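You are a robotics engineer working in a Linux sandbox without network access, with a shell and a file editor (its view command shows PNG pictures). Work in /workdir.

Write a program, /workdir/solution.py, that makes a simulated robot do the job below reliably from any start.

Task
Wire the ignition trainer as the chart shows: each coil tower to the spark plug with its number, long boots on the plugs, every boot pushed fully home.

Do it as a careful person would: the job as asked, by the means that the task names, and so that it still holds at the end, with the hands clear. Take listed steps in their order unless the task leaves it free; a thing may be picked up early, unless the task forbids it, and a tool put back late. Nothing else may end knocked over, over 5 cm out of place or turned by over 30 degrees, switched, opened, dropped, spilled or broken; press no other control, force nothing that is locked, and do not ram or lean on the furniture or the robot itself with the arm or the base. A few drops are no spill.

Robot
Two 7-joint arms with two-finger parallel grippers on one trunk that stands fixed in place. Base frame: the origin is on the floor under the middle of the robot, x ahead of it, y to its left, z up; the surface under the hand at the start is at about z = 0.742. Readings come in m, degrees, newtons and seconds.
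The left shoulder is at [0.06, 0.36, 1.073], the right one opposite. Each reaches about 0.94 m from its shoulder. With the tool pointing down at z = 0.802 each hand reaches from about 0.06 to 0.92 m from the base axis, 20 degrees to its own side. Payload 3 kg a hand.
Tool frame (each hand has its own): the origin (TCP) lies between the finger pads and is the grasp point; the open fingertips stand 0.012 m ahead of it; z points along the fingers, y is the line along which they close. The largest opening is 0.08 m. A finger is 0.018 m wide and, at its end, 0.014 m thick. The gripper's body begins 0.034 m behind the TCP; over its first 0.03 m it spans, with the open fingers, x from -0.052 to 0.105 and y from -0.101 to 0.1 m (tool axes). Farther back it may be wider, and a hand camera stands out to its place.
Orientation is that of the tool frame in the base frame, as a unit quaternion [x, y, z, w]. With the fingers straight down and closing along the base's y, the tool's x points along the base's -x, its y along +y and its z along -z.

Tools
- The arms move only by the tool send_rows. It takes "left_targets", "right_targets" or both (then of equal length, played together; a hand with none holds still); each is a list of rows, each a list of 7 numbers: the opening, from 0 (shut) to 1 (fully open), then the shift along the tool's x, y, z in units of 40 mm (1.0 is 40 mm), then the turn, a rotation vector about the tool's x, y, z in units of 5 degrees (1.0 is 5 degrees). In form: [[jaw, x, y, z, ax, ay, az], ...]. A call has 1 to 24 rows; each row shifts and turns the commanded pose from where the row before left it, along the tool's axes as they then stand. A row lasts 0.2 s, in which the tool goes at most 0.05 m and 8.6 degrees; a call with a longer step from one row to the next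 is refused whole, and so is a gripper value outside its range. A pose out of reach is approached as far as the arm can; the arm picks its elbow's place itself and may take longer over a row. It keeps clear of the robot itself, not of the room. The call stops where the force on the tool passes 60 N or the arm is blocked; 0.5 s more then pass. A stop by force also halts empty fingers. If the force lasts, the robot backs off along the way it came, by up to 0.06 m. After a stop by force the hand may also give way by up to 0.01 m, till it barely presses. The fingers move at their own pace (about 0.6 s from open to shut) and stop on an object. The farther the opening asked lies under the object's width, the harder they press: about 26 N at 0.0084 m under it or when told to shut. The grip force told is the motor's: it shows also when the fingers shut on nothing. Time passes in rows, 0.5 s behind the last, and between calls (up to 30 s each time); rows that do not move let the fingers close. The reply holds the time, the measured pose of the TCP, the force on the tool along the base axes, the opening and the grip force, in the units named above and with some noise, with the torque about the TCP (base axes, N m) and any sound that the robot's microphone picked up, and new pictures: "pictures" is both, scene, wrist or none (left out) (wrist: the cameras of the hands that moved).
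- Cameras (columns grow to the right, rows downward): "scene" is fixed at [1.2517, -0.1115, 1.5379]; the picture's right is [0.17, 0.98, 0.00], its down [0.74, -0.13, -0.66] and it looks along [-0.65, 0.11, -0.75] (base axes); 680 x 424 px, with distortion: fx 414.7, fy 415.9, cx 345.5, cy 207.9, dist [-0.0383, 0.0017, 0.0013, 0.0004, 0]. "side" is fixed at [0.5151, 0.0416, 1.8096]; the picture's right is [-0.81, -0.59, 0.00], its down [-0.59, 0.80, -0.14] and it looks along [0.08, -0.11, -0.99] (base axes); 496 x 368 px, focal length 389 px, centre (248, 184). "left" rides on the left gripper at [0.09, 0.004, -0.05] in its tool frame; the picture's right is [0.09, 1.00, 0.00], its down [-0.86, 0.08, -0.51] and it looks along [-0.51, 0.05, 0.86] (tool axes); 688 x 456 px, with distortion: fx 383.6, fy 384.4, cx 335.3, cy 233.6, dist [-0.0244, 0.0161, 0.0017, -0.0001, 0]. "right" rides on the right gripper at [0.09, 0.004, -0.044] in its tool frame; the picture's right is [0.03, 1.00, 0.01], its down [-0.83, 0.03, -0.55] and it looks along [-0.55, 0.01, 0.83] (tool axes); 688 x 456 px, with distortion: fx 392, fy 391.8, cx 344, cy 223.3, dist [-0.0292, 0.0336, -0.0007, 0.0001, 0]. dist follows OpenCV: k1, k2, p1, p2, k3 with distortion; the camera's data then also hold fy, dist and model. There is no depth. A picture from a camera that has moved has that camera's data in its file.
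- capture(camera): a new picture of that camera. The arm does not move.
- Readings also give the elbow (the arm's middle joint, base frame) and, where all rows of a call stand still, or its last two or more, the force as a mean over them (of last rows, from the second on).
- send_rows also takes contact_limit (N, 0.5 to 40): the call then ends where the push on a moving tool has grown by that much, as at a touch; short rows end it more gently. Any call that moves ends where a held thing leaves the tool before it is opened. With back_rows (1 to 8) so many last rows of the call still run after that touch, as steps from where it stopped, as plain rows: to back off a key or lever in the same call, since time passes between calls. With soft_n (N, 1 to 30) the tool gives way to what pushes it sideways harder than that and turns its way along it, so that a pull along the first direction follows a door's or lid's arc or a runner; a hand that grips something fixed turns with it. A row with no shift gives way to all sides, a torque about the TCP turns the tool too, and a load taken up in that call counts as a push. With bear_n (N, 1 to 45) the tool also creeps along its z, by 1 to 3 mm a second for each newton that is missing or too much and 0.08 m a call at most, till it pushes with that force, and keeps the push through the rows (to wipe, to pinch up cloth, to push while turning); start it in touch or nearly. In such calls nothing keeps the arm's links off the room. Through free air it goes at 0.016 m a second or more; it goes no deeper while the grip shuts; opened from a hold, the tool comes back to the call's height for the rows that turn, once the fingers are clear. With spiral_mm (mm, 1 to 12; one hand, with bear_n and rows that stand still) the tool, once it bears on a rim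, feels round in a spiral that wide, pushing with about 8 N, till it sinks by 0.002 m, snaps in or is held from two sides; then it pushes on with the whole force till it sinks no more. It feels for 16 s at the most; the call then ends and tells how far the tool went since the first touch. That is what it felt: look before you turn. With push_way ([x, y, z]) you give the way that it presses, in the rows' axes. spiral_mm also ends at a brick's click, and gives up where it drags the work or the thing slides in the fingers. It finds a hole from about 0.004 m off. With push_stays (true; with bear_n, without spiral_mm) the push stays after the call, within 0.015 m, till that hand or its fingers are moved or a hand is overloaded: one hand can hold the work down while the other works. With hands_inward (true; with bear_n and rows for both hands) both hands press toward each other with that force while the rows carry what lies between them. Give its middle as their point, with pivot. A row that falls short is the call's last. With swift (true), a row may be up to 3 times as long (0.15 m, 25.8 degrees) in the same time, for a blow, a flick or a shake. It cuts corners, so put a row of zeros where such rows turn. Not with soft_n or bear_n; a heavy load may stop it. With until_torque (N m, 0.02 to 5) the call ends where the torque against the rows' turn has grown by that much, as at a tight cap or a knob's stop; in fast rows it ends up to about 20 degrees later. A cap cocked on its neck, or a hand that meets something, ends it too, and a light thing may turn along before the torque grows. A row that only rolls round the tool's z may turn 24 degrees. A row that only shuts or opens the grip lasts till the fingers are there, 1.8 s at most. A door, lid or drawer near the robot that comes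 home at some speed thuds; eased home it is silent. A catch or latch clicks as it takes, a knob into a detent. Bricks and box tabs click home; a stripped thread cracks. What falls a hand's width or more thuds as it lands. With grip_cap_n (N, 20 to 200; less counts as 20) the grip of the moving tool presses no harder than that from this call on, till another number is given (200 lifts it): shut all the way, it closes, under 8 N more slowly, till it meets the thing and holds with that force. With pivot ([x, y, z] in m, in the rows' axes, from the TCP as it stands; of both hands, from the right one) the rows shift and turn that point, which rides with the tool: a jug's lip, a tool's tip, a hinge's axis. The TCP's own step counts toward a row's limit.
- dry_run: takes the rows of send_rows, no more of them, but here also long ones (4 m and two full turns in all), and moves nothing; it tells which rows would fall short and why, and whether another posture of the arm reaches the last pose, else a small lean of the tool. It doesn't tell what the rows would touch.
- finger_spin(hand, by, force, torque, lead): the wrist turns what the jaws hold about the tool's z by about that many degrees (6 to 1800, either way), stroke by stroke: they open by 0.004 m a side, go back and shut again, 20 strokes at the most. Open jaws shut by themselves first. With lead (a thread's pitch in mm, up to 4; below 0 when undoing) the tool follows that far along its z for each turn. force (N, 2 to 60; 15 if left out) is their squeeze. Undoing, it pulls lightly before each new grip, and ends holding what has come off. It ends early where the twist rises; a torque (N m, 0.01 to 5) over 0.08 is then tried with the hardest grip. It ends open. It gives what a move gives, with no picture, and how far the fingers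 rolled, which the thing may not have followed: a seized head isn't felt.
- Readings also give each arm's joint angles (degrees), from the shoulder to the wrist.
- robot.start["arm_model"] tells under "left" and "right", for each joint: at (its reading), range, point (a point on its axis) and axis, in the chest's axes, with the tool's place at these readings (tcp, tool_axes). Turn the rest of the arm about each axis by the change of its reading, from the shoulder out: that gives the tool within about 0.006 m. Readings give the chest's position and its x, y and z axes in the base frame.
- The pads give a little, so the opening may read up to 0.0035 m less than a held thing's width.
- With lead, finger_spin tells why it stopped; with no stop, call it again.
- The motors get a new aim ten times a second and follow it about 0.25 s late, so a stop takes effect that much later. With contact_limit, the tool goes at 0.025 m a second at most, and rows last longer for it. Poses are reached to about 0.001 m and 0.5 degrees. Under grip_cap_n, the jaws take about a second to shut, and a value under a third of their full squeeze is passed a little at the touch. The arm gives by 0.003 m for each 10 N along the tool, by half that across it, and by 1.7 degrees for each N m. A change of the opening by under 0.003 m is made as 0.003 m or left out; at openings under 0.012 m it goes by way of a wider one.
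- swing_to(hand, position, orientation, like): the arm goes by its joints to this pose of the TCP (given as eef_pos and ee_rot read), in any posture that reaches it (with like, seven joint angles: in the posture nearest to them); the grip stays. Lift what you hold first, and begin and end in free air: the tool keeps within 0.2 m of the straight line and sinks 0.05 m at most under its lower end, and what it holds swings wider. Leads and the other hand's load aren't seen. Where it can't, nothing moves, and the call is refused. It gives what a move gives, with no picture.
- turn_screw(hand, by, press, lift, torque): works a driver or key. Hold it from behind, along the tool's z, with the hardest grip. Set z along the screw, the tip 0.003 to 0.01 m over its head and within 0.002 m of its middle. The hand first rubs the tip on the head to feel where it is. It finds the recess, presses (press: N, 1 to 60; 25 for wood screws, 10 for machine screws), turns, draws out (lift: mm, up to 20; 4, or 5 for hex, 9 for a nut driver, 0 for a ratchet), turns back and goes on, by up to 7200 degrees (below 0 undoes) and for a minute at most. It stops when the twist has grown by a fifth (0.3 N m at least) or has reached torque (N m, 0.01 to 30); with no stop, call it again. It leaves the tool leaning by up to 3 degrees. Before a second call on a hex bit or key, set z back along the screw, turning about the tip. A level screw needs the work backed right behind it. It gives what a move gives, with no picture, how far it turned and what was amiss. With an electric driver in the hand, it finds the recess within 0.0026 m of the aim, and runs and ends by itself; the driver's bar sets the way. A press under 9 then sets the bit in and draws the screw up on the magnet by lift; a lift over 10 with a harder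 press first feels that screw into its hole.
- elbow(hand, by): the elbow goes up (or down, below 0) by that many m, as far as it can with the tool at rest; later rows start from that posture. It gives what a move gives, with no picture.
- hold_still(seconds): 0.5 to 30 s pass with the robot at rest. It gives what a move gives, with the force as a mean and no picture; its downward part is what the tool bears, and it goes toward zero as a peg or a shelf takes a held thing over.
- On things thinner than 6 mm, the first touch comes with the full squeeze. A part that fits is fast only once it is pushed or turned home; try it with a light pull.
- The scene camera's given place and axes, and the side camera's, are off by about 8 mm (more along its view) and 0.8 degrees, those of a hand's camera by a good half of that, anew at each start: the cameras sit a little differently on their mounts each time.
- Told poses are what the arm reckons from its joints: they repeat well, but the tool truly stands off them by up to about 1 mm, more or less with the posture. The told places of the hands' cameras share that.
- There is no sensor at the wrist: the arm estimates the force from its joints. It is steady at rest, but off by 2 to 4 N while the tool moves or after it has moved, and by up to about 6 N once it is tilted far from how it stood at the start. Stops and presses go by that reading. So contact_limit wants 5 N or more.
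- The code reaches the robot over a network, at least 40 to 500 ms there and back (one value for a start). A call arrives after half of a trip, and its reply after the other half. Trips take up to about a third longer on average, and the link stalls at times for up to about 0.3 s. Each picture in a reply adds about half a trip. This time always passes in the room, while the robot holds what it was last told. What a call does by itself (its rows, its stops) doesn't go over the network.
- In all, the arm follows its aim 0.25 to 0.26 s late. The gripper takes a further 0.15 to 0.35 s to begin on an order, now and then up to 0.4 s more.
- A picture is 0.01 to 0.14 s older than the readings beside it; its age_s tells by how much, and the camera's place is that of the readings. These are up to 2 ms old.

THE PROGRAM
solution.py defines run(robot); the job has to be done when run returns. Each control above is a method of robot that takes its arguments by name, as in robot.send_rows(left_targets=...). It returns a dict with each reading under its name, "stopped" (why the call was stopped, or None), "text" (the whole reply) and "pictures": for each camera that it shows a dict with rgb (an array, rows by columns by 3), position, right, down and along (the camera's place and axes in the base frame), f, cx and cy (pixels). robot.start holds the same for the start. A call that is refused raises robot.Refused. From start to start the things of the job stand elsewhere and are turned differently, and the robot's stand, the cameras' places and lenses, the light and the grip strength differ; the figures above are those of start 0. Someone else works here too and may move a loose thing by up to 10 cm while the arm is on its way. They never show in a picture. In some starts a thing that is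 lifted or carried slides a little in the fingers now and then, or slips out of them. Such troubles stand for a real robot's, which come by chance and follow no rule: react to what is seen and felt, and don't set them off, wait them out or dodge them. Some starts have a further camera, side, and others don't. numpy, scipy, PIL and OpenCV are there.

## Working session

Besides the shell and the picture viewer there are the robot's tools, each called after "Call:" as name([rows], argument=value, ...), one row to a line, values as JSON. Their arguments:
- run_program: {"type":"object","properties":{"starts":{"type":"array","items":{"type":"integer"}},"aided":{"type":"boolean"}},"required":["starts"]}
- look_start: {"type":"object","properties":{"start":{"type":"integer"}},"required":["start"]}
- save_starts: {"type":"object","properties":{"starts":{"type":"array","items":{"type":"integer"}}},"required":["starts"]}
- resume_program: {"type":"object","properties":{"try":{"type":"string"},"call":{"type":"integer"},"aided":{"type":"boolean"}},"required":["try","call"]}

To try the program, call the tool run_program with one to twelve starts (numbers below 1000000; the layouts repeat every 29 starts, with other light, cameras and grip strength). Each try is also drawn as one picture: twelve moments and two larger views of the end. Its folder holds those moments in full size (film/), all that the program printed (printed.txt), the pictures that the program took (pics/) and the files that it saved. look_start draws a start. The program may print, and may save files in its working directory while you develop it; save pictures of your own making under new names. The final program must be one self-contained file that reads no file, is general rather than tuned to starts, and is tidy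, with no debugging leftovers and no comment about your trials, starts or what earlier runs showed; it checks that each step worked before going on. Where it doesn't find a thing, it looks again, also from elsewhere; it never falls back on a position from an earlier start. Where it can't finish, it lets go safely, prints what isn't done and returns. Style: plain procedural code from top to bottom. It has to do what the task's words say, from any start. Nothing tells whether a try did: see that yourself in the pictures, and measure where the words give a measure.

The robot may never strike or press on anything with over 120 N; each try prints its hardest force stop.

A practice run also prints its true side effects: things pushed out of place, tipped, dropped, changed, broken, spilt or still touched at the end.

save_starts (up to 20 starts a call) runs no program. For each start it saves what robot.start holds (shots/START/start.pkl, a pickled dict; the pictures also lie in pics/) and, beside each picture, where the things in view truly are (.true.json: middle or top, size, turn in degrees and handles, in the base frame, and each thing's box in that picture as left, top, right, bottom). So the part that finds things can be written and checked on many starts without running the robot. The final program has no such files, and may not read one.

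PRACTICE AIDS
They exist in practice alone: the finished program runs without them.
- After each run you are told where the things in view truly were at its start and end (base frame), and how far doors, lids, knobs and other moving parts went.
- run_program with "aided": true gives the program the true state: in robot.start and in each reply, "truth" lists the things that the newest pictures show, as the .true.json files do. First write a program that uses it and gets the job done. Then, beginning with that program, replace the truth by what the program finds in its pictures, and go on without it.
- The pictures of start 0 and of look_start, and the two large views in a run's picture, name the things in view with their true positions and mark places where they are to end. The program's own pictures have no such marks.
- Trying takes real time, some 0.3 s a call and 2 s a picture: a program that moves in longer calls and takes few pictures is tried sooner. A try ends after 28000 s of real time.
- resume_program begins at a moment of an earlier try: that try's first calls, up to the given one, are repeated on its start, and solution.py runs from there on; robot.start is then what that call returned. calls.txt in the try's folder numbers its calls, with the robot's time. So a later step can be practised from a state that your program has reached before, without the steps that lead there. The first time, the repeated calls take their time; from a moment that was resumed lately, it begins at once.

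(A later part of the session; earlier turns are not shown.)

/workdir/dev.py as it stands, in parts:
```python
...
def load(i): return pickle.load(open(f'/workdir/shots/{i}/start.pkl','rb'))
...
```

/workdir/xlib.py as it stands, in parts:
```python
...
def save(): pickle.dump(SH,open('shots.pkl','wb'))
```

```bash
cd /workdir && cat src/f_boots.py src/g_cables.py
```

```text
# ---------------------------------------------------------------- finding the boots

def with_maps(job, view):
    """The view with five maps: clear of the fingers, red, black, light and bluish."""
    clear = np.zeros(view["rgb"].shape[:2], np.float32)
    clear[4:-4, 4:-4] = 1
    from_tool = dict(view, place=job["mount"][view["hand"]][0], axes=job["mount"][view["hand"]][1])
    for side in (1, -1):
        corners = [[x * wide, side * (view["gap"] / 2 + y), z] for z, wide, thick in FINGER_SECTIONS
                   for x in (1.1, -1.1) for y in (-0.002, thick + 0.002)]
        cv2.fillConvexPoly(clear, cv2.convexHull(project(from_tool, np.array(corners)).astype(np.int32)), 0)
    pixels = project(view, level_grid([-0.15, 0, 0], 0.17, 0.55, 0.01))
    table = sample(view["rgb"], pixels)[sample(clear, pixels) > 0.9]
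    white = np.median(table if len(table) > 20 else view["rgb"].reshape(-1, 3), 0)
    r, g, b = cv2.split(cv2.GaussianBlur(view["rgb"] / np.maximum(white, 1), (0, 0), 0.7))
    red = np.clip((r - (g + b) / 2) / 0.8, 0, 1)
    black = np.clip((0.7 - np.maximum(r, b)) / 0.3, 0, 1)
    return dict(view, maps=np.dstack([clear, red, black, g, np.clip(b - g, -0.02, 0.08)]))


def look(job, hand):
    return with_maps(job, placed(take_picture(job, hand), job["frame"], job["errors"]))


def boot_scores(views, kind, poses):
    """How well boots at poses [x, y, z of the tail, yaw, rise] fit the views, from 0 to about 1."""
    along = np.linspace(0.008, kind["length"] - 0.004, 6)
    radius = np.interp(along, [0, TAPER], [0.0045, kind["radius"]])
    rings = [np.c_[along, side * radius + np.sign(side) * more, front * radius] for side, more, front in
             [(0, 0, 1), (1, -0.002, 0.3), (-1, -0.002, 0.3), (1, 0.002, 0), (-1, 0.002, 0)]]
    cable = [[s, t, CABLE_RADIUS] for t in (0, 0.0045, -0.0045) for s in (0.002, -0.002, -0.006, -0.01)]
    probes = np.concatenate(rings + [cable]).astype(np.float32)
    tails, axis = poses[:, :3], heading(poses[:, 3], poses[:, 4])
    total, count = 0, 0.2
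    for view in views:
        side = unit(np.cross(view["place"] - tails, axis))
        points = tails[:, None] + probes @ np.stack([axis, side, np.cross(axis, side)], 1)
        values = sample(view["maps"], project(view, points))
        _, red, black, light, bluish = values[:, :30].reshape(-1, 5, 6, 5).transpose(3, 0, 1, 2)
        middle, left, right = values[:, 30:, 1].reshape(-1, 3, 4).transpose(1, 0, 2)
        joint = (0.5 * np.minimum(2 * middle[:, 1:], 1).mean(1) + 0.7 * (middle[:, 1] - middle[:, 0])
                 - 0.9 * np.abs(left - right).mean(1))
        edge = np.abs(light[:, 1:3] - light[:, 3:])
        if kind is LONG:
            body, edge = black[:, :3], np.tanh(edge / 0.4)
        else:
            body = np.clip(1 - black - 3 * red, 0, 1)[:, :3]
            edge = np.tanh(edge / 0.25 + (bluish[:, 1:3] - bluish[:, 3:]) / 0.05) * (red[:, 3:] < 0.1)
        score = np.maximum(joint, 0) * body.mean((1, 2)) ** 2 * np.maximum(0.2 + edge.mean((1, 2)), 0)
        seen = values[..., 0].min(1)
        total, count = total + seen * np.sqrt(score), count + seen
    sunk = kind["radius"] - tails[:, 2] - np.minimum(TAPER * axis[:, 2], kind["length"] * axis[:, 2])
    return total / count - 30 * np.maximum(sunk, 0) - np.clip(-3 * sunk, 0, 0.04) - 0.04 * np.abs(axis[:, 2])


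def fit_boot(views, kind, pose, spread):
    """The boot that fits the views best near that pose."""
    noise = np.random.default_rng(0).normal(size=(8, 200, 5))
    for steps in noise:
        poses = pose + steps * spread
        scores = boot_scores(views, kind, poses)
        best = poses[np.argsort(-scores)[:16]]
        pose, spread = best.mean(0), 0.7 * best.std(0) + 0.3 * np.asarray(spread)
    return {"kind": kind, "pose": pose, "score": scores.max(), "post": None}


def boot_point(boot, from_tail):
    return boot["pose"][:3] + np.multiply.outer(from_tail, heading(*boot["pose"][3:]))


def alike(boot, other):
    """Whether two boots take up much the same room."""
    return np.linalg.norm(boot_point(boot, 0.02) - boot_point(other, 0.02)) < 0.013


def find_boots(views, kind, seated):
    """The likeliest loose boots of a kind. They are sought where the red of a cable has a corner."""
    guesses = []
    grid = level_grid([-0.2, 0, kind["radius"]], 0.26, 0.66, 0.002)
    around = np.array(list(itertools.product([-0.003, 0, 0.003], [-0.003, 0, 0.003], [0], range(0, 360, 15), [0])))
    for view in views:
        red = sample(view["maps"][..., 1], project(view, grid))
        corners = cv2.goodFeaturesToTrack(red, 60, 0.04, 4, blockSize=4)
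        for j, i in [] if corners is None else corners[:, 0].astype(int):
            poses = np.r_[grid[i, j], 0, 0] + around
            scores = boot_scores([view], kind, poses)
            if scores.max() > 0.25:
                ray = np.r_[view["place"] - grid[i, j], 0, 0]
                poses = poses[scores.argmax()] + np.outer(np.arange(0, 0.08, 0.003), ray / ray[2])
                poses = np.concatenate([poses + [0, 0, 0, 0, rise] for rise in (0, -25)])
                scores = boot_scores(views, kind, poses)
                guesses.append({"pose": poses[scores.argmax()], "score": scores.max()})
    tried, boots = [], []
    for guess in sorted(guesses, key=lambda each: -each["score"]):
        if len(seated + tried) < 13 and not any(alike(guess, boot) for boot in seated + tried):
            tried.append(fit_boot(views, kind, guess["pose"], [0.003, 0.003, 0.003, 10, 8]))
    for boot in sorted(tried, key=lambda each: -each["score"]):
        if boot["score"] > 0.3 and not any(alike(boot, other) for other in seated + boots):
            boots.append(boot)
    return boots[:8 - len(seated)]


def tail_offset(view, tail, axis):
    """How far a boot's tail is ahead of its expected place, along its axis; None if it isn't seen."""
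    offsets = np.arange(0.012, -0.035, -0.00025)
    side = unit(np.cross(view["place"] - tail, axis))
    line = tail + CABLE_RADIUS * np.cross(axis, side) + np.outer(offsets, axis)
    red = np.mean([sample(view["maps"][..., 1], project(view, line + t * side)) for t in (-0.001, 0, 0.001)], 0)
    first = np.argmax(red > 0.4 * red.max())
    return offsets[first] if red.max() > 0.2 and first > 0 else None


# ---------------------------------------------------------------- tracing the cables

def cable_view(view, boots):
    """The view with two maps: where a cable would not be hidden by a finger, boot or post, and red."""
    clear = view["maps"][..., 0].copy()
    rods = [(np.array([[0, y, POST_Z], [0.04, y, POST_Z]]), 0.007) for y in POST_Y]
    rods += [(boot_point(boot, np.array([0.012, boot["kind"]["length"] - 0.006])), 0.01)
             for boot in boots if boot["score"] > SURE_BOOT]
    for ends, radius in rods:
        width = 2 * radius * view["focal"][0] / max((ends[0] - view["place"]) @ view["axes"][:, 2], 0.1)
        cv2.line(clear, *project(view, ends).round().astype(int).tolist(), 0, max(round(width), 1))
    return dict(view, maps=np.dstack([clear, view["maps"][..., 1]]))


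def cable_costs(views, points, directions):
    """How unlike a cable with that direction each point looks: about 0 on one and 1 beside it."""
    total, count = 0, 1e-6
    for view in views:
        side = 0.004 * unit(np.cross(view["place"] - points, directions))
        values = sample(view["maps"], project(view, np.stack([points, points + side, points - side])))
        seen, (middle, left, right) = values[0, :, 0], values[..., 1]
        ridge = np.clip((middle - np.maximum(left, right)) / (0.6 * middle + 0.03), 0, 1)
        total, count = total + seen * (np.clip(1 - middle / 0.45, 0, 1) + 0.25 * (1 - ridge)), count + seen
    unseen = 0.15 * np.clip(2 - count, 0, 1) + 0.25 * np.clip(1 - count, 0, 1)
    height = points[:, 2] - CABLE_RADIUS
    return total / count + unseen + np.maximum(0.4 * height, -100 * (height + 0.001)) + (points[:, 0] > 0.06)


def best_of_each(keys, most):
    """Of rows that are sorted from best to worst, the indices of the first few with each key."""
    codes = np.floor(keys).astype(np.int64) @ 1009 ** np.arange(keys.shape[1])
    order = np.argsort(codes, kind="stable")
    rank = np.arange(len(order)) - np.searchsorted(codes[order], codes[order])
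    return np.sort(order[rank < most])


def trace(views, boot, length):
    """The likely courses of that much cable from a boot on, best first, with their costs."""
    random = np.random.default_rng(0)
    paths, costs = boot_point(boot, np.array([[0, -TRACE_STEP]])), np.zeros(1)
    for _ in range(round(length / TRACE_STEP) - 1):
        parents = np.arange(5000) % len(paths)
        before = unit(paths[:, -1] - paths[:, -2])[parents]
        ways = unit(before + random.normal(size=(5000, 3)) * random.uniform(0.04, 0.33, (5000, 1)))
        points = paths[parents, -1] + TRACE_STEP * ways
        totals = costs[parents] + BEND_COST * ((ways - before) ** 2).sum(1) + cable_costs(views, points, ways)
        kept = np.argsort(totals)
        kept = kept[best_of_each(np.c_[points[kept] / 0.002, ways[kept] / 0.2], 1)]
        kept = kept[best_of_each(points[kept] / [0.007, 0.007, 0.012], 10)][:400]
        paths, costs = np.concatenate([paths[parents[kept]], points[kept, None]], 1), totals[kept]
    return paths, costs


def join_halves(one, other):
    """The best whole cable that two traced halves make, if it has to have a lead's length, and its cost."""
    chords = other[0][None, :200, -1] - one[0][:200, None, -1]
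    ways = [unit(paths[:200, -1] - paths[:200, -2]) for paths, _ in (one, other)]
    bends = ((unit(chords) - ways[0][:, None]) ** 2).sum(2) + ((unit(chords) + ways[1]) ** 2).sum(2)
    excess = np.linalg.norm(chords, axis=2) + 2 * (one[0].shape[1] - 1) * TRACE_STEP - CABLE_LENGTH
    costs = one[1][:200, None] + other[1][:200] + 0.6 * BEND_COST * bends + (excess / 0.006) ** 2
    i, j = np.unravel_index(costs.argmin(), costs.shape)
    return np.r_[one[0][i], other[0][j, ::-1]], costs.min()


def pair_boots(job, views, longs, shorts):
    """The leads: each has its two boots, its cable, and how much worse any other pairing would be."""
    halves = [[trace(views, boot, CABLE_LENGTH / 2 - TRACE_STEP) for boot in boots] for boots in (longs, shorts)]
    cables, gains = {}, np.zeros((len(longs), len(shorts)))
    for i, j in np.ndindex(gains.shape):
        cables[i, j], cost = join_halves(halves[0][i], halves[1][j])
        wired = longs[i]["post"] is not None and shorts[j]["post"] == job["partner"][longs[i]["post"]]
        gains[i, j] = max(20 * (min(longs[i]["score"], 0.8) + min(shorts[j]["score"], 0.8)) + 6 * wired - cost, 0)
    pairs = linear_sum_assignment(-gains)
    leads = []
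    for i, j in sorted(zip(*pairs), key=lambda pair: -gains[pair])[:6]:
        others = gains.copy()
        others[i, j] = 0
        margin = gains[pairs].sum() - others[linear_sum_assignment(-others)].sum()
        if gains[i, j] > 0:
            leads.append({"boots": [longs[i], shorts[j]], "cable": cables[i, j], "margin": margin})
            leads[-1]["gain"] = gains[i, j]  #DBG
    return leads


def home_boot(post):
    kind = LONG if post in PLUGS else SHORT
    return {"kind": kind, "pose": np.array([kind["home"], POST_Y[post], POST_Z, 0, 0]), "score": 1, "post": post}


def find_leads(job, views):
    """The leads in the views. Where a boot has no mate, the mate is guessed from the cable's course."""
    boots = []
    for kind in (LONG, SHORT):
        seated = [home_boot(post) for post in job["seated"] if post in kind["posts"]]
        boots.append(seated + find_boots(views, kind, seated))
    views = [cable_view(view, boots[0] + boots[1]) for view in views]
    leads = pair_boots(job, views, *boots)
    for boot in sorted(boots[0] + boots[1], key=lambda each: -each["score"]):
        wanted = boot["post"] is not None or len(leads) < 6 and boot["score"] > SURE_BOOT
        if wanted and not any(alike(boot, other) for lead in leads for other in lead["boots"]):
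            cable = trace(views, boot, CABLE_LENGTH)[0][0]
            order, kind = (1, SHORT) if boot["kind"] is LONG else (-1, LONG)
            mate = {"kind": kind, "pose": np.r_[cable[-1], yaw_of(cable[-2] - cable[-5]), 0], "score": 0, "post": None}
            leads.append({"boots": [boot, mate][::order], "cable": cable[::order], "margin": 0})
            leads[-1]["gain"] = 0  #DBG
    return leads


def loose_boots(lead):
    return [boot for boot in lead["boots"] if boot["post"] is None]


def survey(job):
    """Look over the table with both hands, from more places as long as something is in doubt."""
    job["jaw"] = {hand: 1.0 for hand in SIDES}
    job["views"], leads = [], []
    for place in LOOKOUTS:
        move_both(job, {hand: lookout(job, hand, *place) for hand in SIDES})
        job["views"] += [look(job, hand) for hand in SIDES]
        if len(job["views"]) > 2:
            leads = find_leads(job, job["views"])
            log(job, 'survey', len(job["views"]), describe(leads))  #DBG
            needed = {0: -1, 1: SURE_PAIR, 2: 0}
            if len(leads) == 6 and all(lead["margin"] > needed[len(loose_boots(lead))] for lead in leads):
                break
    event(job, 'survey', ids=[v['id'] for v in job["views"]], leads=leads)  #DBG
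    return leads
```

```bash
cd /workdir && cat src/h_plan.py src/i_act.py src/t_main.py src/dbg.py src/z_dbg.py
```

```text
# ---------------------------------------------------------------- choosing what to do next

def lead_balls(lead):
    """A lead as a chain of balls [x, y, z, radius, cost of a finger's touch, cost of the hand's touch]."""
    ends = []
    for boot in lead["boots"]:
        along = np.linspace(0.006, boot["kind"]["length"] - 0.006, BOOT_BALLS)
        costs = [4, 4] if boot["post"] is None else [100, 100]
        ends.append(np.c_[boot_point(boot, along), np.tile([boot["kind"]["radius"], *costs], (BOOT_BALLS, 1))])
    return np.r_[ends[0][::-1], np.c_[lead["cable"], np.tile([CABLE_RADIUS, 0.7, 0.1], (len(lead["cable"]), 1))], ends[1]]


def trainer_balls():
    """The posts, and the edges of the plate, the heads, their covers and the chart, as balls."""
    balls = [[x, y, POST_Z, radius] for y in POST_Y[PLUGS] for x, radius in [(-0.009, 0.0035), (0.002, 0.006)]]
    balls += [[x, y, POST_Z, radius] for y in POST_Y for x, radius in [(0.007, 0.007), (0.017, 0.007), (0.03, 0.01)]]
    for x, z, end in [(0.03, 0.002, 0.36), (0.04, 0.03, 0.33), (0.04, 0.075, 0.33), (0.075, 0.1, 0.33),
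                      (0.12, 0.1, 0.36), (0.13, 0.25, 0.36)]:
        balls += [[x, y, z, 0.006] for y in np.linspace(-end, end, 60)]
    return np.c_[balls, np.full((len(balls), 2), 100)]


def crowding(job, hand, pose, opening, balls, margin=0.003):
    """The cost of all that the hand would touch, or nearly, as it goes along its fingers to the pose."""
    x, y, z = ((balls[:, :3] - pose[:3]) @ tool_axes(pose)).T
    (tip, _, thin), (root, wide, thick) = FINGER_SECTIONS
    lens = job["mount"][hand][0]
    jaws = np.max([abs(x) - wide, abs(y) - opening / 2 - np.interp(z, [root, tip], [thick, thin]), z - tip], 0)
    body = np.max([abs(x) - 0.042, abs(y) - 0.102, z - root], 0)
    camera = np.max([abs(x - lens[0] - 0.005) - 0.03, abs(y - lens[1]) - 0.025, z - lens[2] - 0.016], 0)
    gaps = np.c_[jaws, np.minimum(body, camera)] - balls[:, 3:4]
    return (balls[:, 4:] * np.clip(1 - gaps / margin, 0, 1.5)).sum()


def strain(job, hand, pose):
    """A cost that rises as the pose nears the limits of the arm."""
    reach, turn = stretch(job, hand, pose), abs(wrist_turn(job, hand, pose)[0])
    across = -SIDES[hand] * pose[1]
    return (np.maximum([(reach - 0.65) / 0.025, (0.29 - reach) / 0.025, (turn - 125) / 12, across / 0.25], 0) ** 3).sum()


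def grasp_at(hand, point, angles, radius):
    """A grasp on a round thing whose axis runs through the point, with the fingertips just off the table."""
    opening = 2 * radius + 0.009 if radius > CABLE_RADIUS else 0.022
    pose = np.r_[point, angles]
    slopes = np.abs(tool_axes(pose)[2])
    lowest = point[2] - slopes @ [FINGER_SECTIONS[0][1], opening / 2 + FINGER_SECTIONS[0][2], FINGERTIP]
    depth = max(0.003, ((0.002 if radius > CABLE_RADIUS else 0.0005) - lowest) / slopes[2])
    return {"hand": hand, "pose": drawn_back(pose, depth), "depth": depth, "opening": opening, "radius": radius}


def boot_grasp(hand, boot, grip, pitch, roll):
    """A grasp on a boot, grip from its tail, with the camera over its cable."""
    grasp = grasp_at(hand, boot_point(boot, grip), [boot["pose"][3], boot["pose"][4] + pitch, roll], boot["kind"]["radius"])
    return dict(grasp, boot=boot, grip=grip, pitch=pitch, roll=roll)


def post_pose(grasp, post, short_by):
    """The pose at which the held boot is that much short of home on the post."""
    point = boot_point(home_boot(post), grasp["grip"] - short_by)
    return drawn_back(np.r_[point, 0, grasp["pitch"], 0], grasp["depth"])


def grasp_cost(job, grasp, balls):
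    hand, pose = grasp["hand"], grasp["pose"]
    lens_z = pose[2] + tool_axes(pose)[2] @ job["mount"][hand][0]
    repeats = sum(np.linalg.norm(pose[:3] - failed) < 0.02 for failed in job["failed"])
    return (crowding(job, hand, pose, grasp["opening"], balls) + strain(job, hand, pose) + 2.5 * repeats
            + abs(pose[4]) / 25 + abs(pose[5]) / 4 + 100 * (lens_z < 0.03))


def grasps_for(job, lead, boot, others):
    """All grasps, with their costs, on a loose boot and on its half of the cable."""
    order = 1 if boot["kind"] is LONG else -1
    own, cable = lead_balls(lead)[::order], lead["cable"][::order]
    on_boot, on_cable = [], []
    if boot["score"] > 0.45:
        for choice in itertools.product(SIDES, [boot], boot["kind"]["grips"], (0, 8, 15), (0, 6, -6)):
            grasp = boot_grasp(*choice)
            cost = grasp_cost(job, grasp, np.r_[others, own[BOOT_BALLS + 2:]])
            on_boot.append(dict(grasp, cost=cost + 20 * (grasp["grip"] - 0.025), slack=CABLE_LENGTH))
    for k in range(3, 40, 2):
        balls = np.r_[others, np.delete(own, np.arange(-2, 3) + BOOT_BALLS + k, 0)]
        for hand, turn, pitch in itertools.product(SIDES, (0, 22, -22, 180, 158, -158), (0, 15, -15, -30)):
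            grasp = grasp_at(hand, cable[k], [yaw_of(cable[k - 1] - cable[k + 1]) + turn, pitch, 0], CABLE_RADIUS)
            steepness = abs(unit(cable[k - 1] - cable[k + 1])[2])
            cost = grasp_cost(job, grasp, balls) + 0.08 * k + abs(np.sin(np.radians(turn))) + 3 * steepness
            on_cable.append(dict(grasp, cost=cost, boot=boot, piece=cable[k - 2:k + 3], slack=CABLE_LENGTH - k * TRACE_STEP))
    return on_boot, on_cable


def makes_loop(job, lead, grasp, post):
    """Whether the cable would cross itself once both boots are turned to their posts."""
    steps = np.diff(lead["cable"][::3], axis=0)
    course = np.degrees(np.unwrap(np.arctan2(steps[:, 1], steps[:, 0])))
    yaws = [unwound(job, grasp["hand"], grasp["pose"])[3] if boot is grasp["boot"] else (boot["pose"][3] + 180) % 360 - 180
            for boot in lead["boots"]]
    plug = min(post, job["partner"][post])
    return abs(course[-1] - course[0] + yaws[0] - yaws[1] - 180 * np.sign(POST_Y[plug])) > 180


def open_posts(job, lead, boot):
    """The posts that a loose boot may go on."""
    taken = [each["post"] for each in lead["boots"] if each["post"] is not None]
    if taken:
        return [post for post in [job["partner"][taken[0]]] if post not in job["seated"]]
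    return [post for post in boot["kind"]["posts"] if not {post, job["partner"][post]} & job["seated"]]


def clear_place(job, plan):
    """The pose at which to lay down what is held, so that its boot lies free and handy."""
    pose, boot, lead = plan["pose"], plan["boot"], plan["lead"]
    fixed = [each["pose"][:3] for each in lead["boots"] if each["post"] is not None]
    posts = open_posts(job, lead, boot) or boot["kind"]["posts"]
    reach = {hand: min(strain(job, hand, np.array([0, POST_Y[post], POST_Z, 0, 15, 0])) for post in posts) for hand in SIDES}
    options = []
    for x, y, turn in itertools.product(np.arange(-0.26, -0.12, 0.02), np.arange(-0.36, 0.37, 0.03), range(-75, 76, 25)):
        middle = np.array([x, y, boot["kind"]["radius"]])
        moved = (np.r_[[pose[:3]], lead["cable"]] - boot_point(boot, 0.025)) @ about_z(turn).T + middle
        target = grasp_at(plan["hand"], np.r_[moved[0, :2], plan["radius"]], pose[3:] + [turn, 0, 0], plan["radius"])["pose"]
        later = np.r_[middle + [0, 0, 0.005], boot["pose"][3] + turn, 0, 0]
        way = np.linalg.norm(target[:2] - pose[:2])
        cost = 6 * way + 3 * (way < 0.04) + abs(turn) / 60 + strain(job, plan["hand"], target)
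        cost += crowding(job, plan["hand"], target, plan["opening"], plan["others"])
        cost += 0.5 * crowding(job, plan["hand"], later, 0.028, plan["others"], 0.02)
        cost += min(strain(job, hand, later) + reach[hand] for hand in SIDES)
        cost += 100 * (abs(wrist_turn(job, plan["hand"], target)[0] - wrist_turn(job, plan["hand"], pose)[0]) > 150)
        if fixed:
            cost += 100 * max(np.linalg.norm(target[:3] - fixed[0]) - 0.8 * plan["slack"], 0)
        else:
            cost += 40 * max(-0.29 - moved[:, 0].min(), moved[:, 0].max() + 0.02, 0)
        options.append((cost, target))
    return min(options, key=lambda option: option[0])[1]


def make_plans(job, leads):
    """All that could be done next, best first: to put a boot on a post, or to lay it where it is handier."""
    in_doubt = any(len(loose_boots(lead)) == 1 and lead["margin"] < SURE_PAIR for lead in leads)
    plans = []
    for lead in leads:
        others = np.concatenate([trainer_balls()] + [lead_balls(each) for each in leads if each is not lead])
        middle = lead_balls(lead)[:, 0].mean()
        urgency = 12 if len(loose_boots(lead)) == 1 else max(35 * (middle + 0.25), 200 * (-0.28 - middle), 0)
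        for boot in loose_boots(lead):
            on_boot, on_cable = grasps_for(job, lead, boot, others)
            options = [(grasp, None, 4.5) for grasp in on_boot + on_cable]
            if lead["margin"] >= SURE_PAIR or not in_doubt:
                for grasp, post in itertools.product(on_boot, open_posts(job, lead, boot)):
                    goal = post_pose(grasp, post, 0)
                    bother = 6 * np.linalg.norm(goal[:2] - grasp["pose"][:2]) + 1.5 * makes_loop(job, lead, grasp, post)
                    options.append((grasp, post, strain(job, grasp["hand"], goal) + bother * (len(loose_boots(lead)) - 1)))
            plans += [dict(grasp, post=post, lead=lead, others=others, cost=grasp["cost"] + cost - urgency)
                      for grasp, post, cost in options if grasp["cost"] + cost < 30]
    return sorted(plans, key=lambda plan: plan["cost"])


def choose_plan(job, leads):
    """The best plan that the arm can follow from end to end."""
    refused = []
    for plan in make_plans(job, leads):
        hand, pose = plan["hand"], plan["pose"]
        key = (hand, plan["post"], *np.round(pose / [0.03, 0.03, 1, 40, 7, 100]))
        if key not in refused and len(refused) < 40:
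            plan["goal"] = clear_place(job, plan) if plan["post"] is None else post_pose(plan, plan["post"], 0)
            move_both(job, {each: lookout(job, each, *REST) for each in SIDES if each != hand})
            way = [at_height(pose, HIGH), pose, at_height(pose, CARRY), at_height(plan["goal"], CARRY), plan["goal"]]
            if can_follow(job, hand, *way):
                return plan
            refused.append(key)
    return None


# ---------------------------------------------------------------- handling the leads

def seen_again(job, plan):
    """The plan, corrected by a close look from above its grasp; None if the lead is no longer there."""
    view = look(job, plan["hand"])
    if "piece" in plan:
        piece = plan["piece"]
        ways = unit(np.gradient(piece, axis=0))
        shifts = np.outer(np.arange(-0.006, 0.0061, 0.001), unit(np.cross(ways[2], [0, 0, 1])))
        costs = [cable_costs([view, view], piece + shift, ways).mean() + 20 * np.linalg.norm(shift) for shift in shifts]
        log(job, 'cable again', np.round(costs, 2))  #DBG
        return dict(plan, pose=plan["pose"] + np.r_[shifts[np.argmin(costs)], 0, 0, 0]) if min(costs) < 0.6 else None
    old = plan["boot"]
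    boot = fit_boot([view] * 2 + job["views"], old["kind"], old["pose"], [0.002, 0.002, 0.002, 5, 4])
    close = boot_scores([view], old["kind"], boot["pose"][None])[0]
    log(job, 'boot again', mm(old["pose"]), mm(boot["pose"]), round(boot["score"], 2), round(close, 2))  #DBG
    if close < 0.45:
        return None
    if boot_point(boot, plan["grip"])[2] < old["kind"]["radius"] + 0.0025 and abs(boot["pose"][4]) < 6:
        boot["pose"][[2, 4]] = old["kind"]["radius"], 0
    return dict(plan, **boot_grasp(plan["hand"], boot, plan["grip"], plan["pitch"], plan["roll"]))


def let_go(job, hand, opening):
    set_jaw(job, hand, opening)
    move(job, hand, drawn_back(pose_of(job, hand), 0.05), step=0.025)


def pick_up(job, plan):
    """Take hold as planned. Gives the plan with the grasp as it turned out, or None."""
    hand = plan["hand"]
    job["jaw"][hand] = plan["opening"] / FULL_OPENING
    above = drawn_back(plan["pose"], 0.07)
    plan = move(job, hand, at_height(above, max(HIGH, above[2])), above) and seen_again(job, plan)
    if not plan:
        return None
    pose = plan["pose"]
    if move(job, hand, drawn_back(pose, 0.035), step=0.02):
        move(job, hand, pose, step=0.012, contact_limit=8)
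    depth = plan["depth"] + (pose[:3] - pose_of(job, hand)[:3]) @ tool_axes(pose)[:, 2]
    if depth < FINGERTIP + 0.001:
        squeeze = 2 * plan["radius"] - set_jaw(job, hand, 0)
        log(job, 'shut', 'depth %.1f (%.1f) squeeze %.1f' % (1000 * depth, 1000 * plan["depth"], 1000 * squeeze), job["reply"][hand + "_gripper_force"])  #DBG
        if -0.0015 < squeeze < 0.004:
            return dict(plan, depth=depth)
    let_go(job, hand, plan["opening"])
    return None


def holds(job, plan):
    return job["reply"][plan["hand"] + "_finger_gap"] > 2 * plan["radius"] - 0.005


def lay_down(job, plan, goal):
    """Carry what is held to the goal, and let it go there."""
    hand, here = plan["hand"], pose_of(job, plan["hand"])
    height = max(here[2] + 0.02, 0.06)
    move(job, hand, at_height(here, height) - [0.02, 0, 0, 0, 0, 0], at_height(goal, height), step=0.02, contact_limit=15)
    held = holds(job, plan)
    if np.linalg.norm(pose_of(job, hand)[:2] - goal[:2]) < 0.01:
        move(job, hand, raised(goal, 0.002), step=0.012, contact_limit=8)
    let_go(job, hand, plan["opening"])
    return held


def grip_now(job, plan):
    """How far from its tail the held boot is gripped now, by the hand's camera; None if that isn't seen."""
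    pose = pose_of(job, plan["hand"])
    axis = heading(pose[3], pose[4] - plan["pitch"])
    offset = tail_offset(look(job, plan["hand"]), drawn_back(pose, -plan["depth"])[:3] - plan["grip"] * axis, axis)
    log(job, 'in hand', offset)  #DBG
    return None if offset is None else plan["grip"] - offset


def push(job, hand, force, feel):
    """Push toward the trainer, feeling round by that many mm. True if the boot snaps home."""
    way = tool_axes(pose_of(job, hand))[0].tolist()
    send(job, {hand: still_rows(job, hand, 4)}, bear_n=force, spiral_mm=feel, push_way=way)
    return "snap" in str(job["reply"].get("heard"))


def put_on(job, plan):
    """Carry the held boot to its post and push it on. True once it is well onto the post."""
    hand, post, kind = plan["hand"], plan["post"], plan["boot"]["kind"]
    before = post_pose(plan, post, kind["depth"] + 0.01)
    way = [at_height(pose_of(job, hand), CARRY), at_height(before, CARRY), before]
    if not move(job, hand, *way, step=0.04, contact_limit=15):
        return False
    for lift in (0, 0.004, -0.004):
        grip = grip_now(job, plan) if holds(job, plan) else None
        if grip is None or abs(grip - plan["grip"]) > 0.008:
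            return False
        held = dict(plan, grip=grip)
        move(job, hand, raised(post_pose(held, post, kind["depth"] + 0.004), lift), contact_limit=15)
        snapped = push(job, hand, 30, 6)
        short_by = post_pose(held, post, 0)[0] - pose_of(job, hand)[0]
        log(job, 'short by %.1f' % (1000 * short_by), 'off', mm(pose_of(job, hand) - post_pose(held, post, 0)))  #DBG
        if snapped or short_by < kind["depth"] / 2 and np.linalg.norm((pose_of(job, hand) - before)[1:3]) < 0.008:
            if not snapped:
                push(job, hand, 45, 1)
            return True
        move(job, hand, np.r_[before[0], pose_of(job, hand)[1:]], before, step=0.01)
    return False


def short_of_home(job, hand, post):
    """How far the boot on the post lacks of being home, by a close look; None if none is seen there."""
    offset = tail_offset(look(job, hand), home_boot(post)["pose"][:3], heading(0))
    log(job, 'home?', post, offset)  #DBG
    return None if offset is None else -offset


def press_home(job, hand, post, pitch):
    """Check the boot on the post, and press on its shoulder from behind till it is home. True if it is."""
    tail = home_boot(post)["pose"][:3]
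    for attempt in range(3):
        lack = short_of_home(job, hand, post)
        if lack is None or abs(lack) < HOME_WITHIN or attempt == 2:
            return lack is not None and abs(lack) < HOME_WITHIN
        behind = drawn_back(np.r_[tail - [lack + 0.012, 0, 0], 0, pitch, 0], 0.003)
        move(job, hand, raised(behind, 0.04))
        move(job, hand, behind, step=0.012, contact_limit=10)
        set_jaw(job, hand, 0.0092)
        push(job, hand, 45, 1)
        move(job, hand, behind, step=0.01)
        let_go(job, hand, 0.027)


def carry_out(job, plan):
    """Do what the plan says. True if it worked."""
    hand, post = plan["hand"], plan["post"]
    plan = pick_up(job, plan)
    if not plan:
        return False
    if post is None:
        return lay_down(job, plan, plan["goal"])
    if not put_on(job, plan):
        lay_down(job, plan, clear_place(job, plan))
        return False
    let_go(job, hand, plan["opening"])
    if press_home(job, hand, post, plan["pitch"]):
        job["seated"].add(post)
    return post in job["seated"]


# ---------------------------------------------------------------- the job

def wire(job):
    """Wire the trainer. Gives what is left undone, or None."""
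    views = find_trainer(job)
    numbers = views and read_numbers(views)
    if numbers is None:
        return "the trainer and its numbers were not found, and no lead is fitted"
    job["partner"] = [next(k for k in range(12) if k != post and numbers[k] == numbers[post]) for post in range(12)]
    for _ in range(MOST_STEPS):
        leads = survey(job)
        if len(job["seated"]) == 12:
            return None
        plan = choose_plan(job, leads)
        if plan is None:
            break
        log(job, 'PLAN', plan["hand"], 'long' if plan["boot"]["kind"] is LONG else 'short', 'cable %.0f' % (1000 * (CABLE_LENGTH - plan["slack"])) if "piece" in plan else 'boot', 'post', plan["post"], 'cost %.1f' % plan["cost"], mm(plan["pose"]), '->', mm(plan["goal"]))  #DBG
        event(job, 'plan', plan={k: v for k, v in plan.items() if k != 'others'})  #DBG
        if not carry_out(job, plan):
            log(job, 'FAILED')  #DBG
            job["failed"].append(plan["pose"][:3])
        move(job, plan["hand"], at_height(pose_of(job, plan["hand"]), HIGH))
    names = [("plug " if post in PLUGS else "tower ") + str(numbers[post]) for post in range(12) if post not in job["seated"]]
    return "no boot is home on " + ", ".join(names) if names else None


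def run(robot):
    start = robot.start
    job = {"robot": robot, "reply": start, "jaw": {hand: 1.0 for hand in SIDES}, "seated": set(), "failed": [],
           "shoulder": {hand: np.add(start["chest position"], start["arm_model"][hand]["point"][0]) for hand in SIDES}}
    undone = wire(job)
    print("Not done: " + undone if undone else "All six leads are fitted.")
    print('time %.0f plans %d failed %d pics %d' % (job['reply']['time'], sum(e['kind'] == 'plan' for e in EVENTS), len(job['failed']), len(KEPT)))  #DBG
import pickle, time, copy, traceback
np.set_printoptions(precision=4, suppress=True, linewidth=200)
KEPT = []
EVENTS = []
LINES = []
def log(job, *a):
    LINES.append('[%.0f p%d] ' % (job['reply']['time'] if job and 'reply' in job else -1, len(KEPT)) + ' '.join(map(str, a)))
def mm(p):
    return '(' + ' '.join(['%.1f' % (1000 * v) for v in p[:3]] + ['%.0f' % v for v in p[3:]]) + ')'
def note(job, rows, options):
    r = job['reply']
    if r['stopped'] or r.get('heard') or options:
        for h in rows:
            log(job, '   ', h, mm(pose_of(job, h)), 'F', np.round(np.array(r[h + '_force']) @ about_z(job['frame'][3])), 'gap', r[h + '_finger_gap'], {k: v for k, v in options.items() if k != 'push_way'}, r['stopped'] or '', 'HEARD ' + str(r['heard']) if r.get('heard') else '')
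def describe(leads):
    return ' | '.join('%s g%.0f m%.0f' % (' '.join('P%d' % b['post'] if b['post'] is not None else '%.0f,%.0f:%.1f' % (*(100 * b['pose'][:2]), b['score']) for b in l['boots']), l['gain'], l['margin']) for l in leads)
def keep(job, picture):
    picture['id'] = len(KEPT)
    KEPT.append(dict(picture, rgb=cv2.imencode('.jpg', picture['rgb'].astype(np.uint8), [cv2.IMWRITE_JPEG_QUALITY, 97, cv2.IMWRITE_JPEG_SAMPLING_FACTOR, cv2.IMWRITE_JPEG_SAMPLING_FACTOR_444])[1], reply={k: v for k, v in job['reply'].items() if k not in ('pictures', 'text', 'arm_model')}))
def event(job, kind, **k):
    EVENTS.append(dict(kind=kind, job=copy.deepcopy({a: b for a, b in job.items() if a not in ('robot', 'reply', 'views')}), time=job['reply']['time'], **copy.deepcopy(k)))
def dump():
    pickle.dump((KEPT, EVENTS), open('kept.pkl', 'wb'))
    open('log.txt', 'w').write('\n'.join(LINES) + '\n')
_run = run
def run(robot):
    try:
        _run(robot)
    finally:
        dump()
```

```bash
cd /workdir && cat > film.py <<'E'
import sys,pickle,numpy as np,cv2
from PIL import Image
run=sys.argv[1]; cam=int(sys.argv[2]) if len(sys.argv)>2 else 0
F=pickle.load(open(f'runs/{run}/F.pkl','rb'))
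ims=[np.asarray(f[min(cam,len(f)-1)]['rgb'],np.uint8) for f in F]
if len(sys.argv)>3:
    x0,y0,x1,y1=map(int,sys.argv[3].split(',')); ims=[i[y0:y1,x0:x1] for i in ims]
cols=3
sc=1900/cols/ims[0].shape[1]
ims=[cv2.resize(i,None,fx=sc,fy=sc,interpolation=cv2.INTER_CUBIC) for i in ims]
for k,i in enumerate(ims): cv2.putText(i,str(k),(5,20),0,.7,(255,255,0),2)
while len(ims)%cols: ims.append(ims[0]*0)
Image.fromarray(np.vstack([np.hstack(ims[k:k+cols]) for k in range(0,len(ims),cols)])).save('v/a.png')
print(len(F),len(F[0]),np.asarray(F[0][0]['rgb']).shape)
E
python film.py 010_start9
```

```text
11 2 (424, 680, 3)
```

View /workdir/v/a.png

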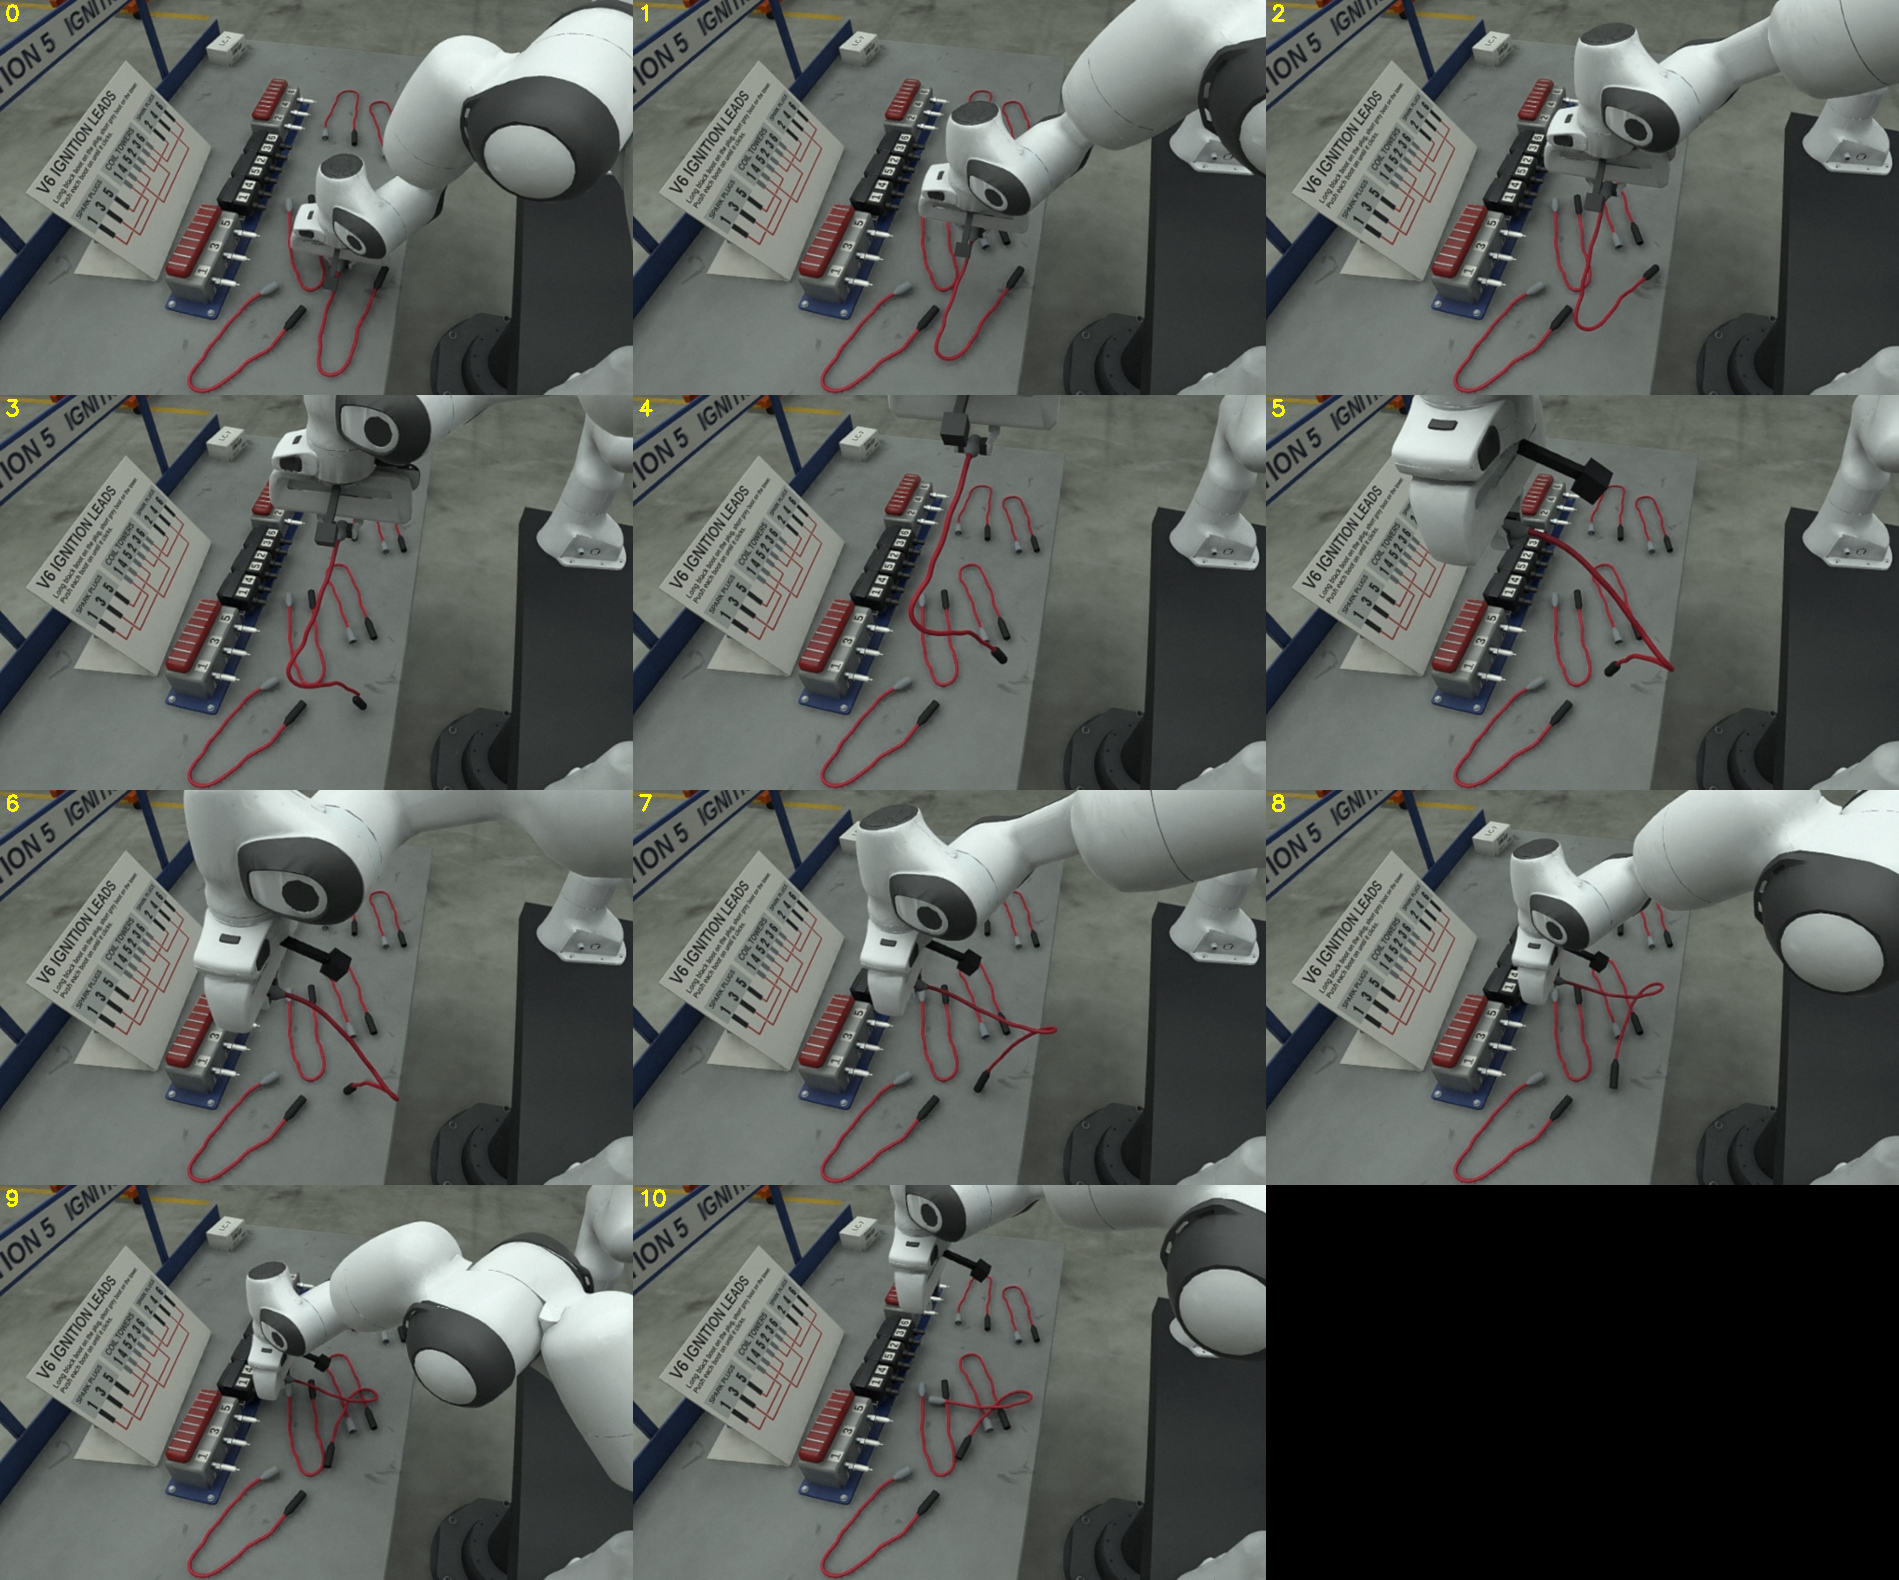

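```bash
cd /workdir && python film.py 010_start19 && cp v/a.png v/b.png && python film.py 010_start12
```

```text
11 2 (424, 680, 3)
11 2 (424, 680, 3)
```

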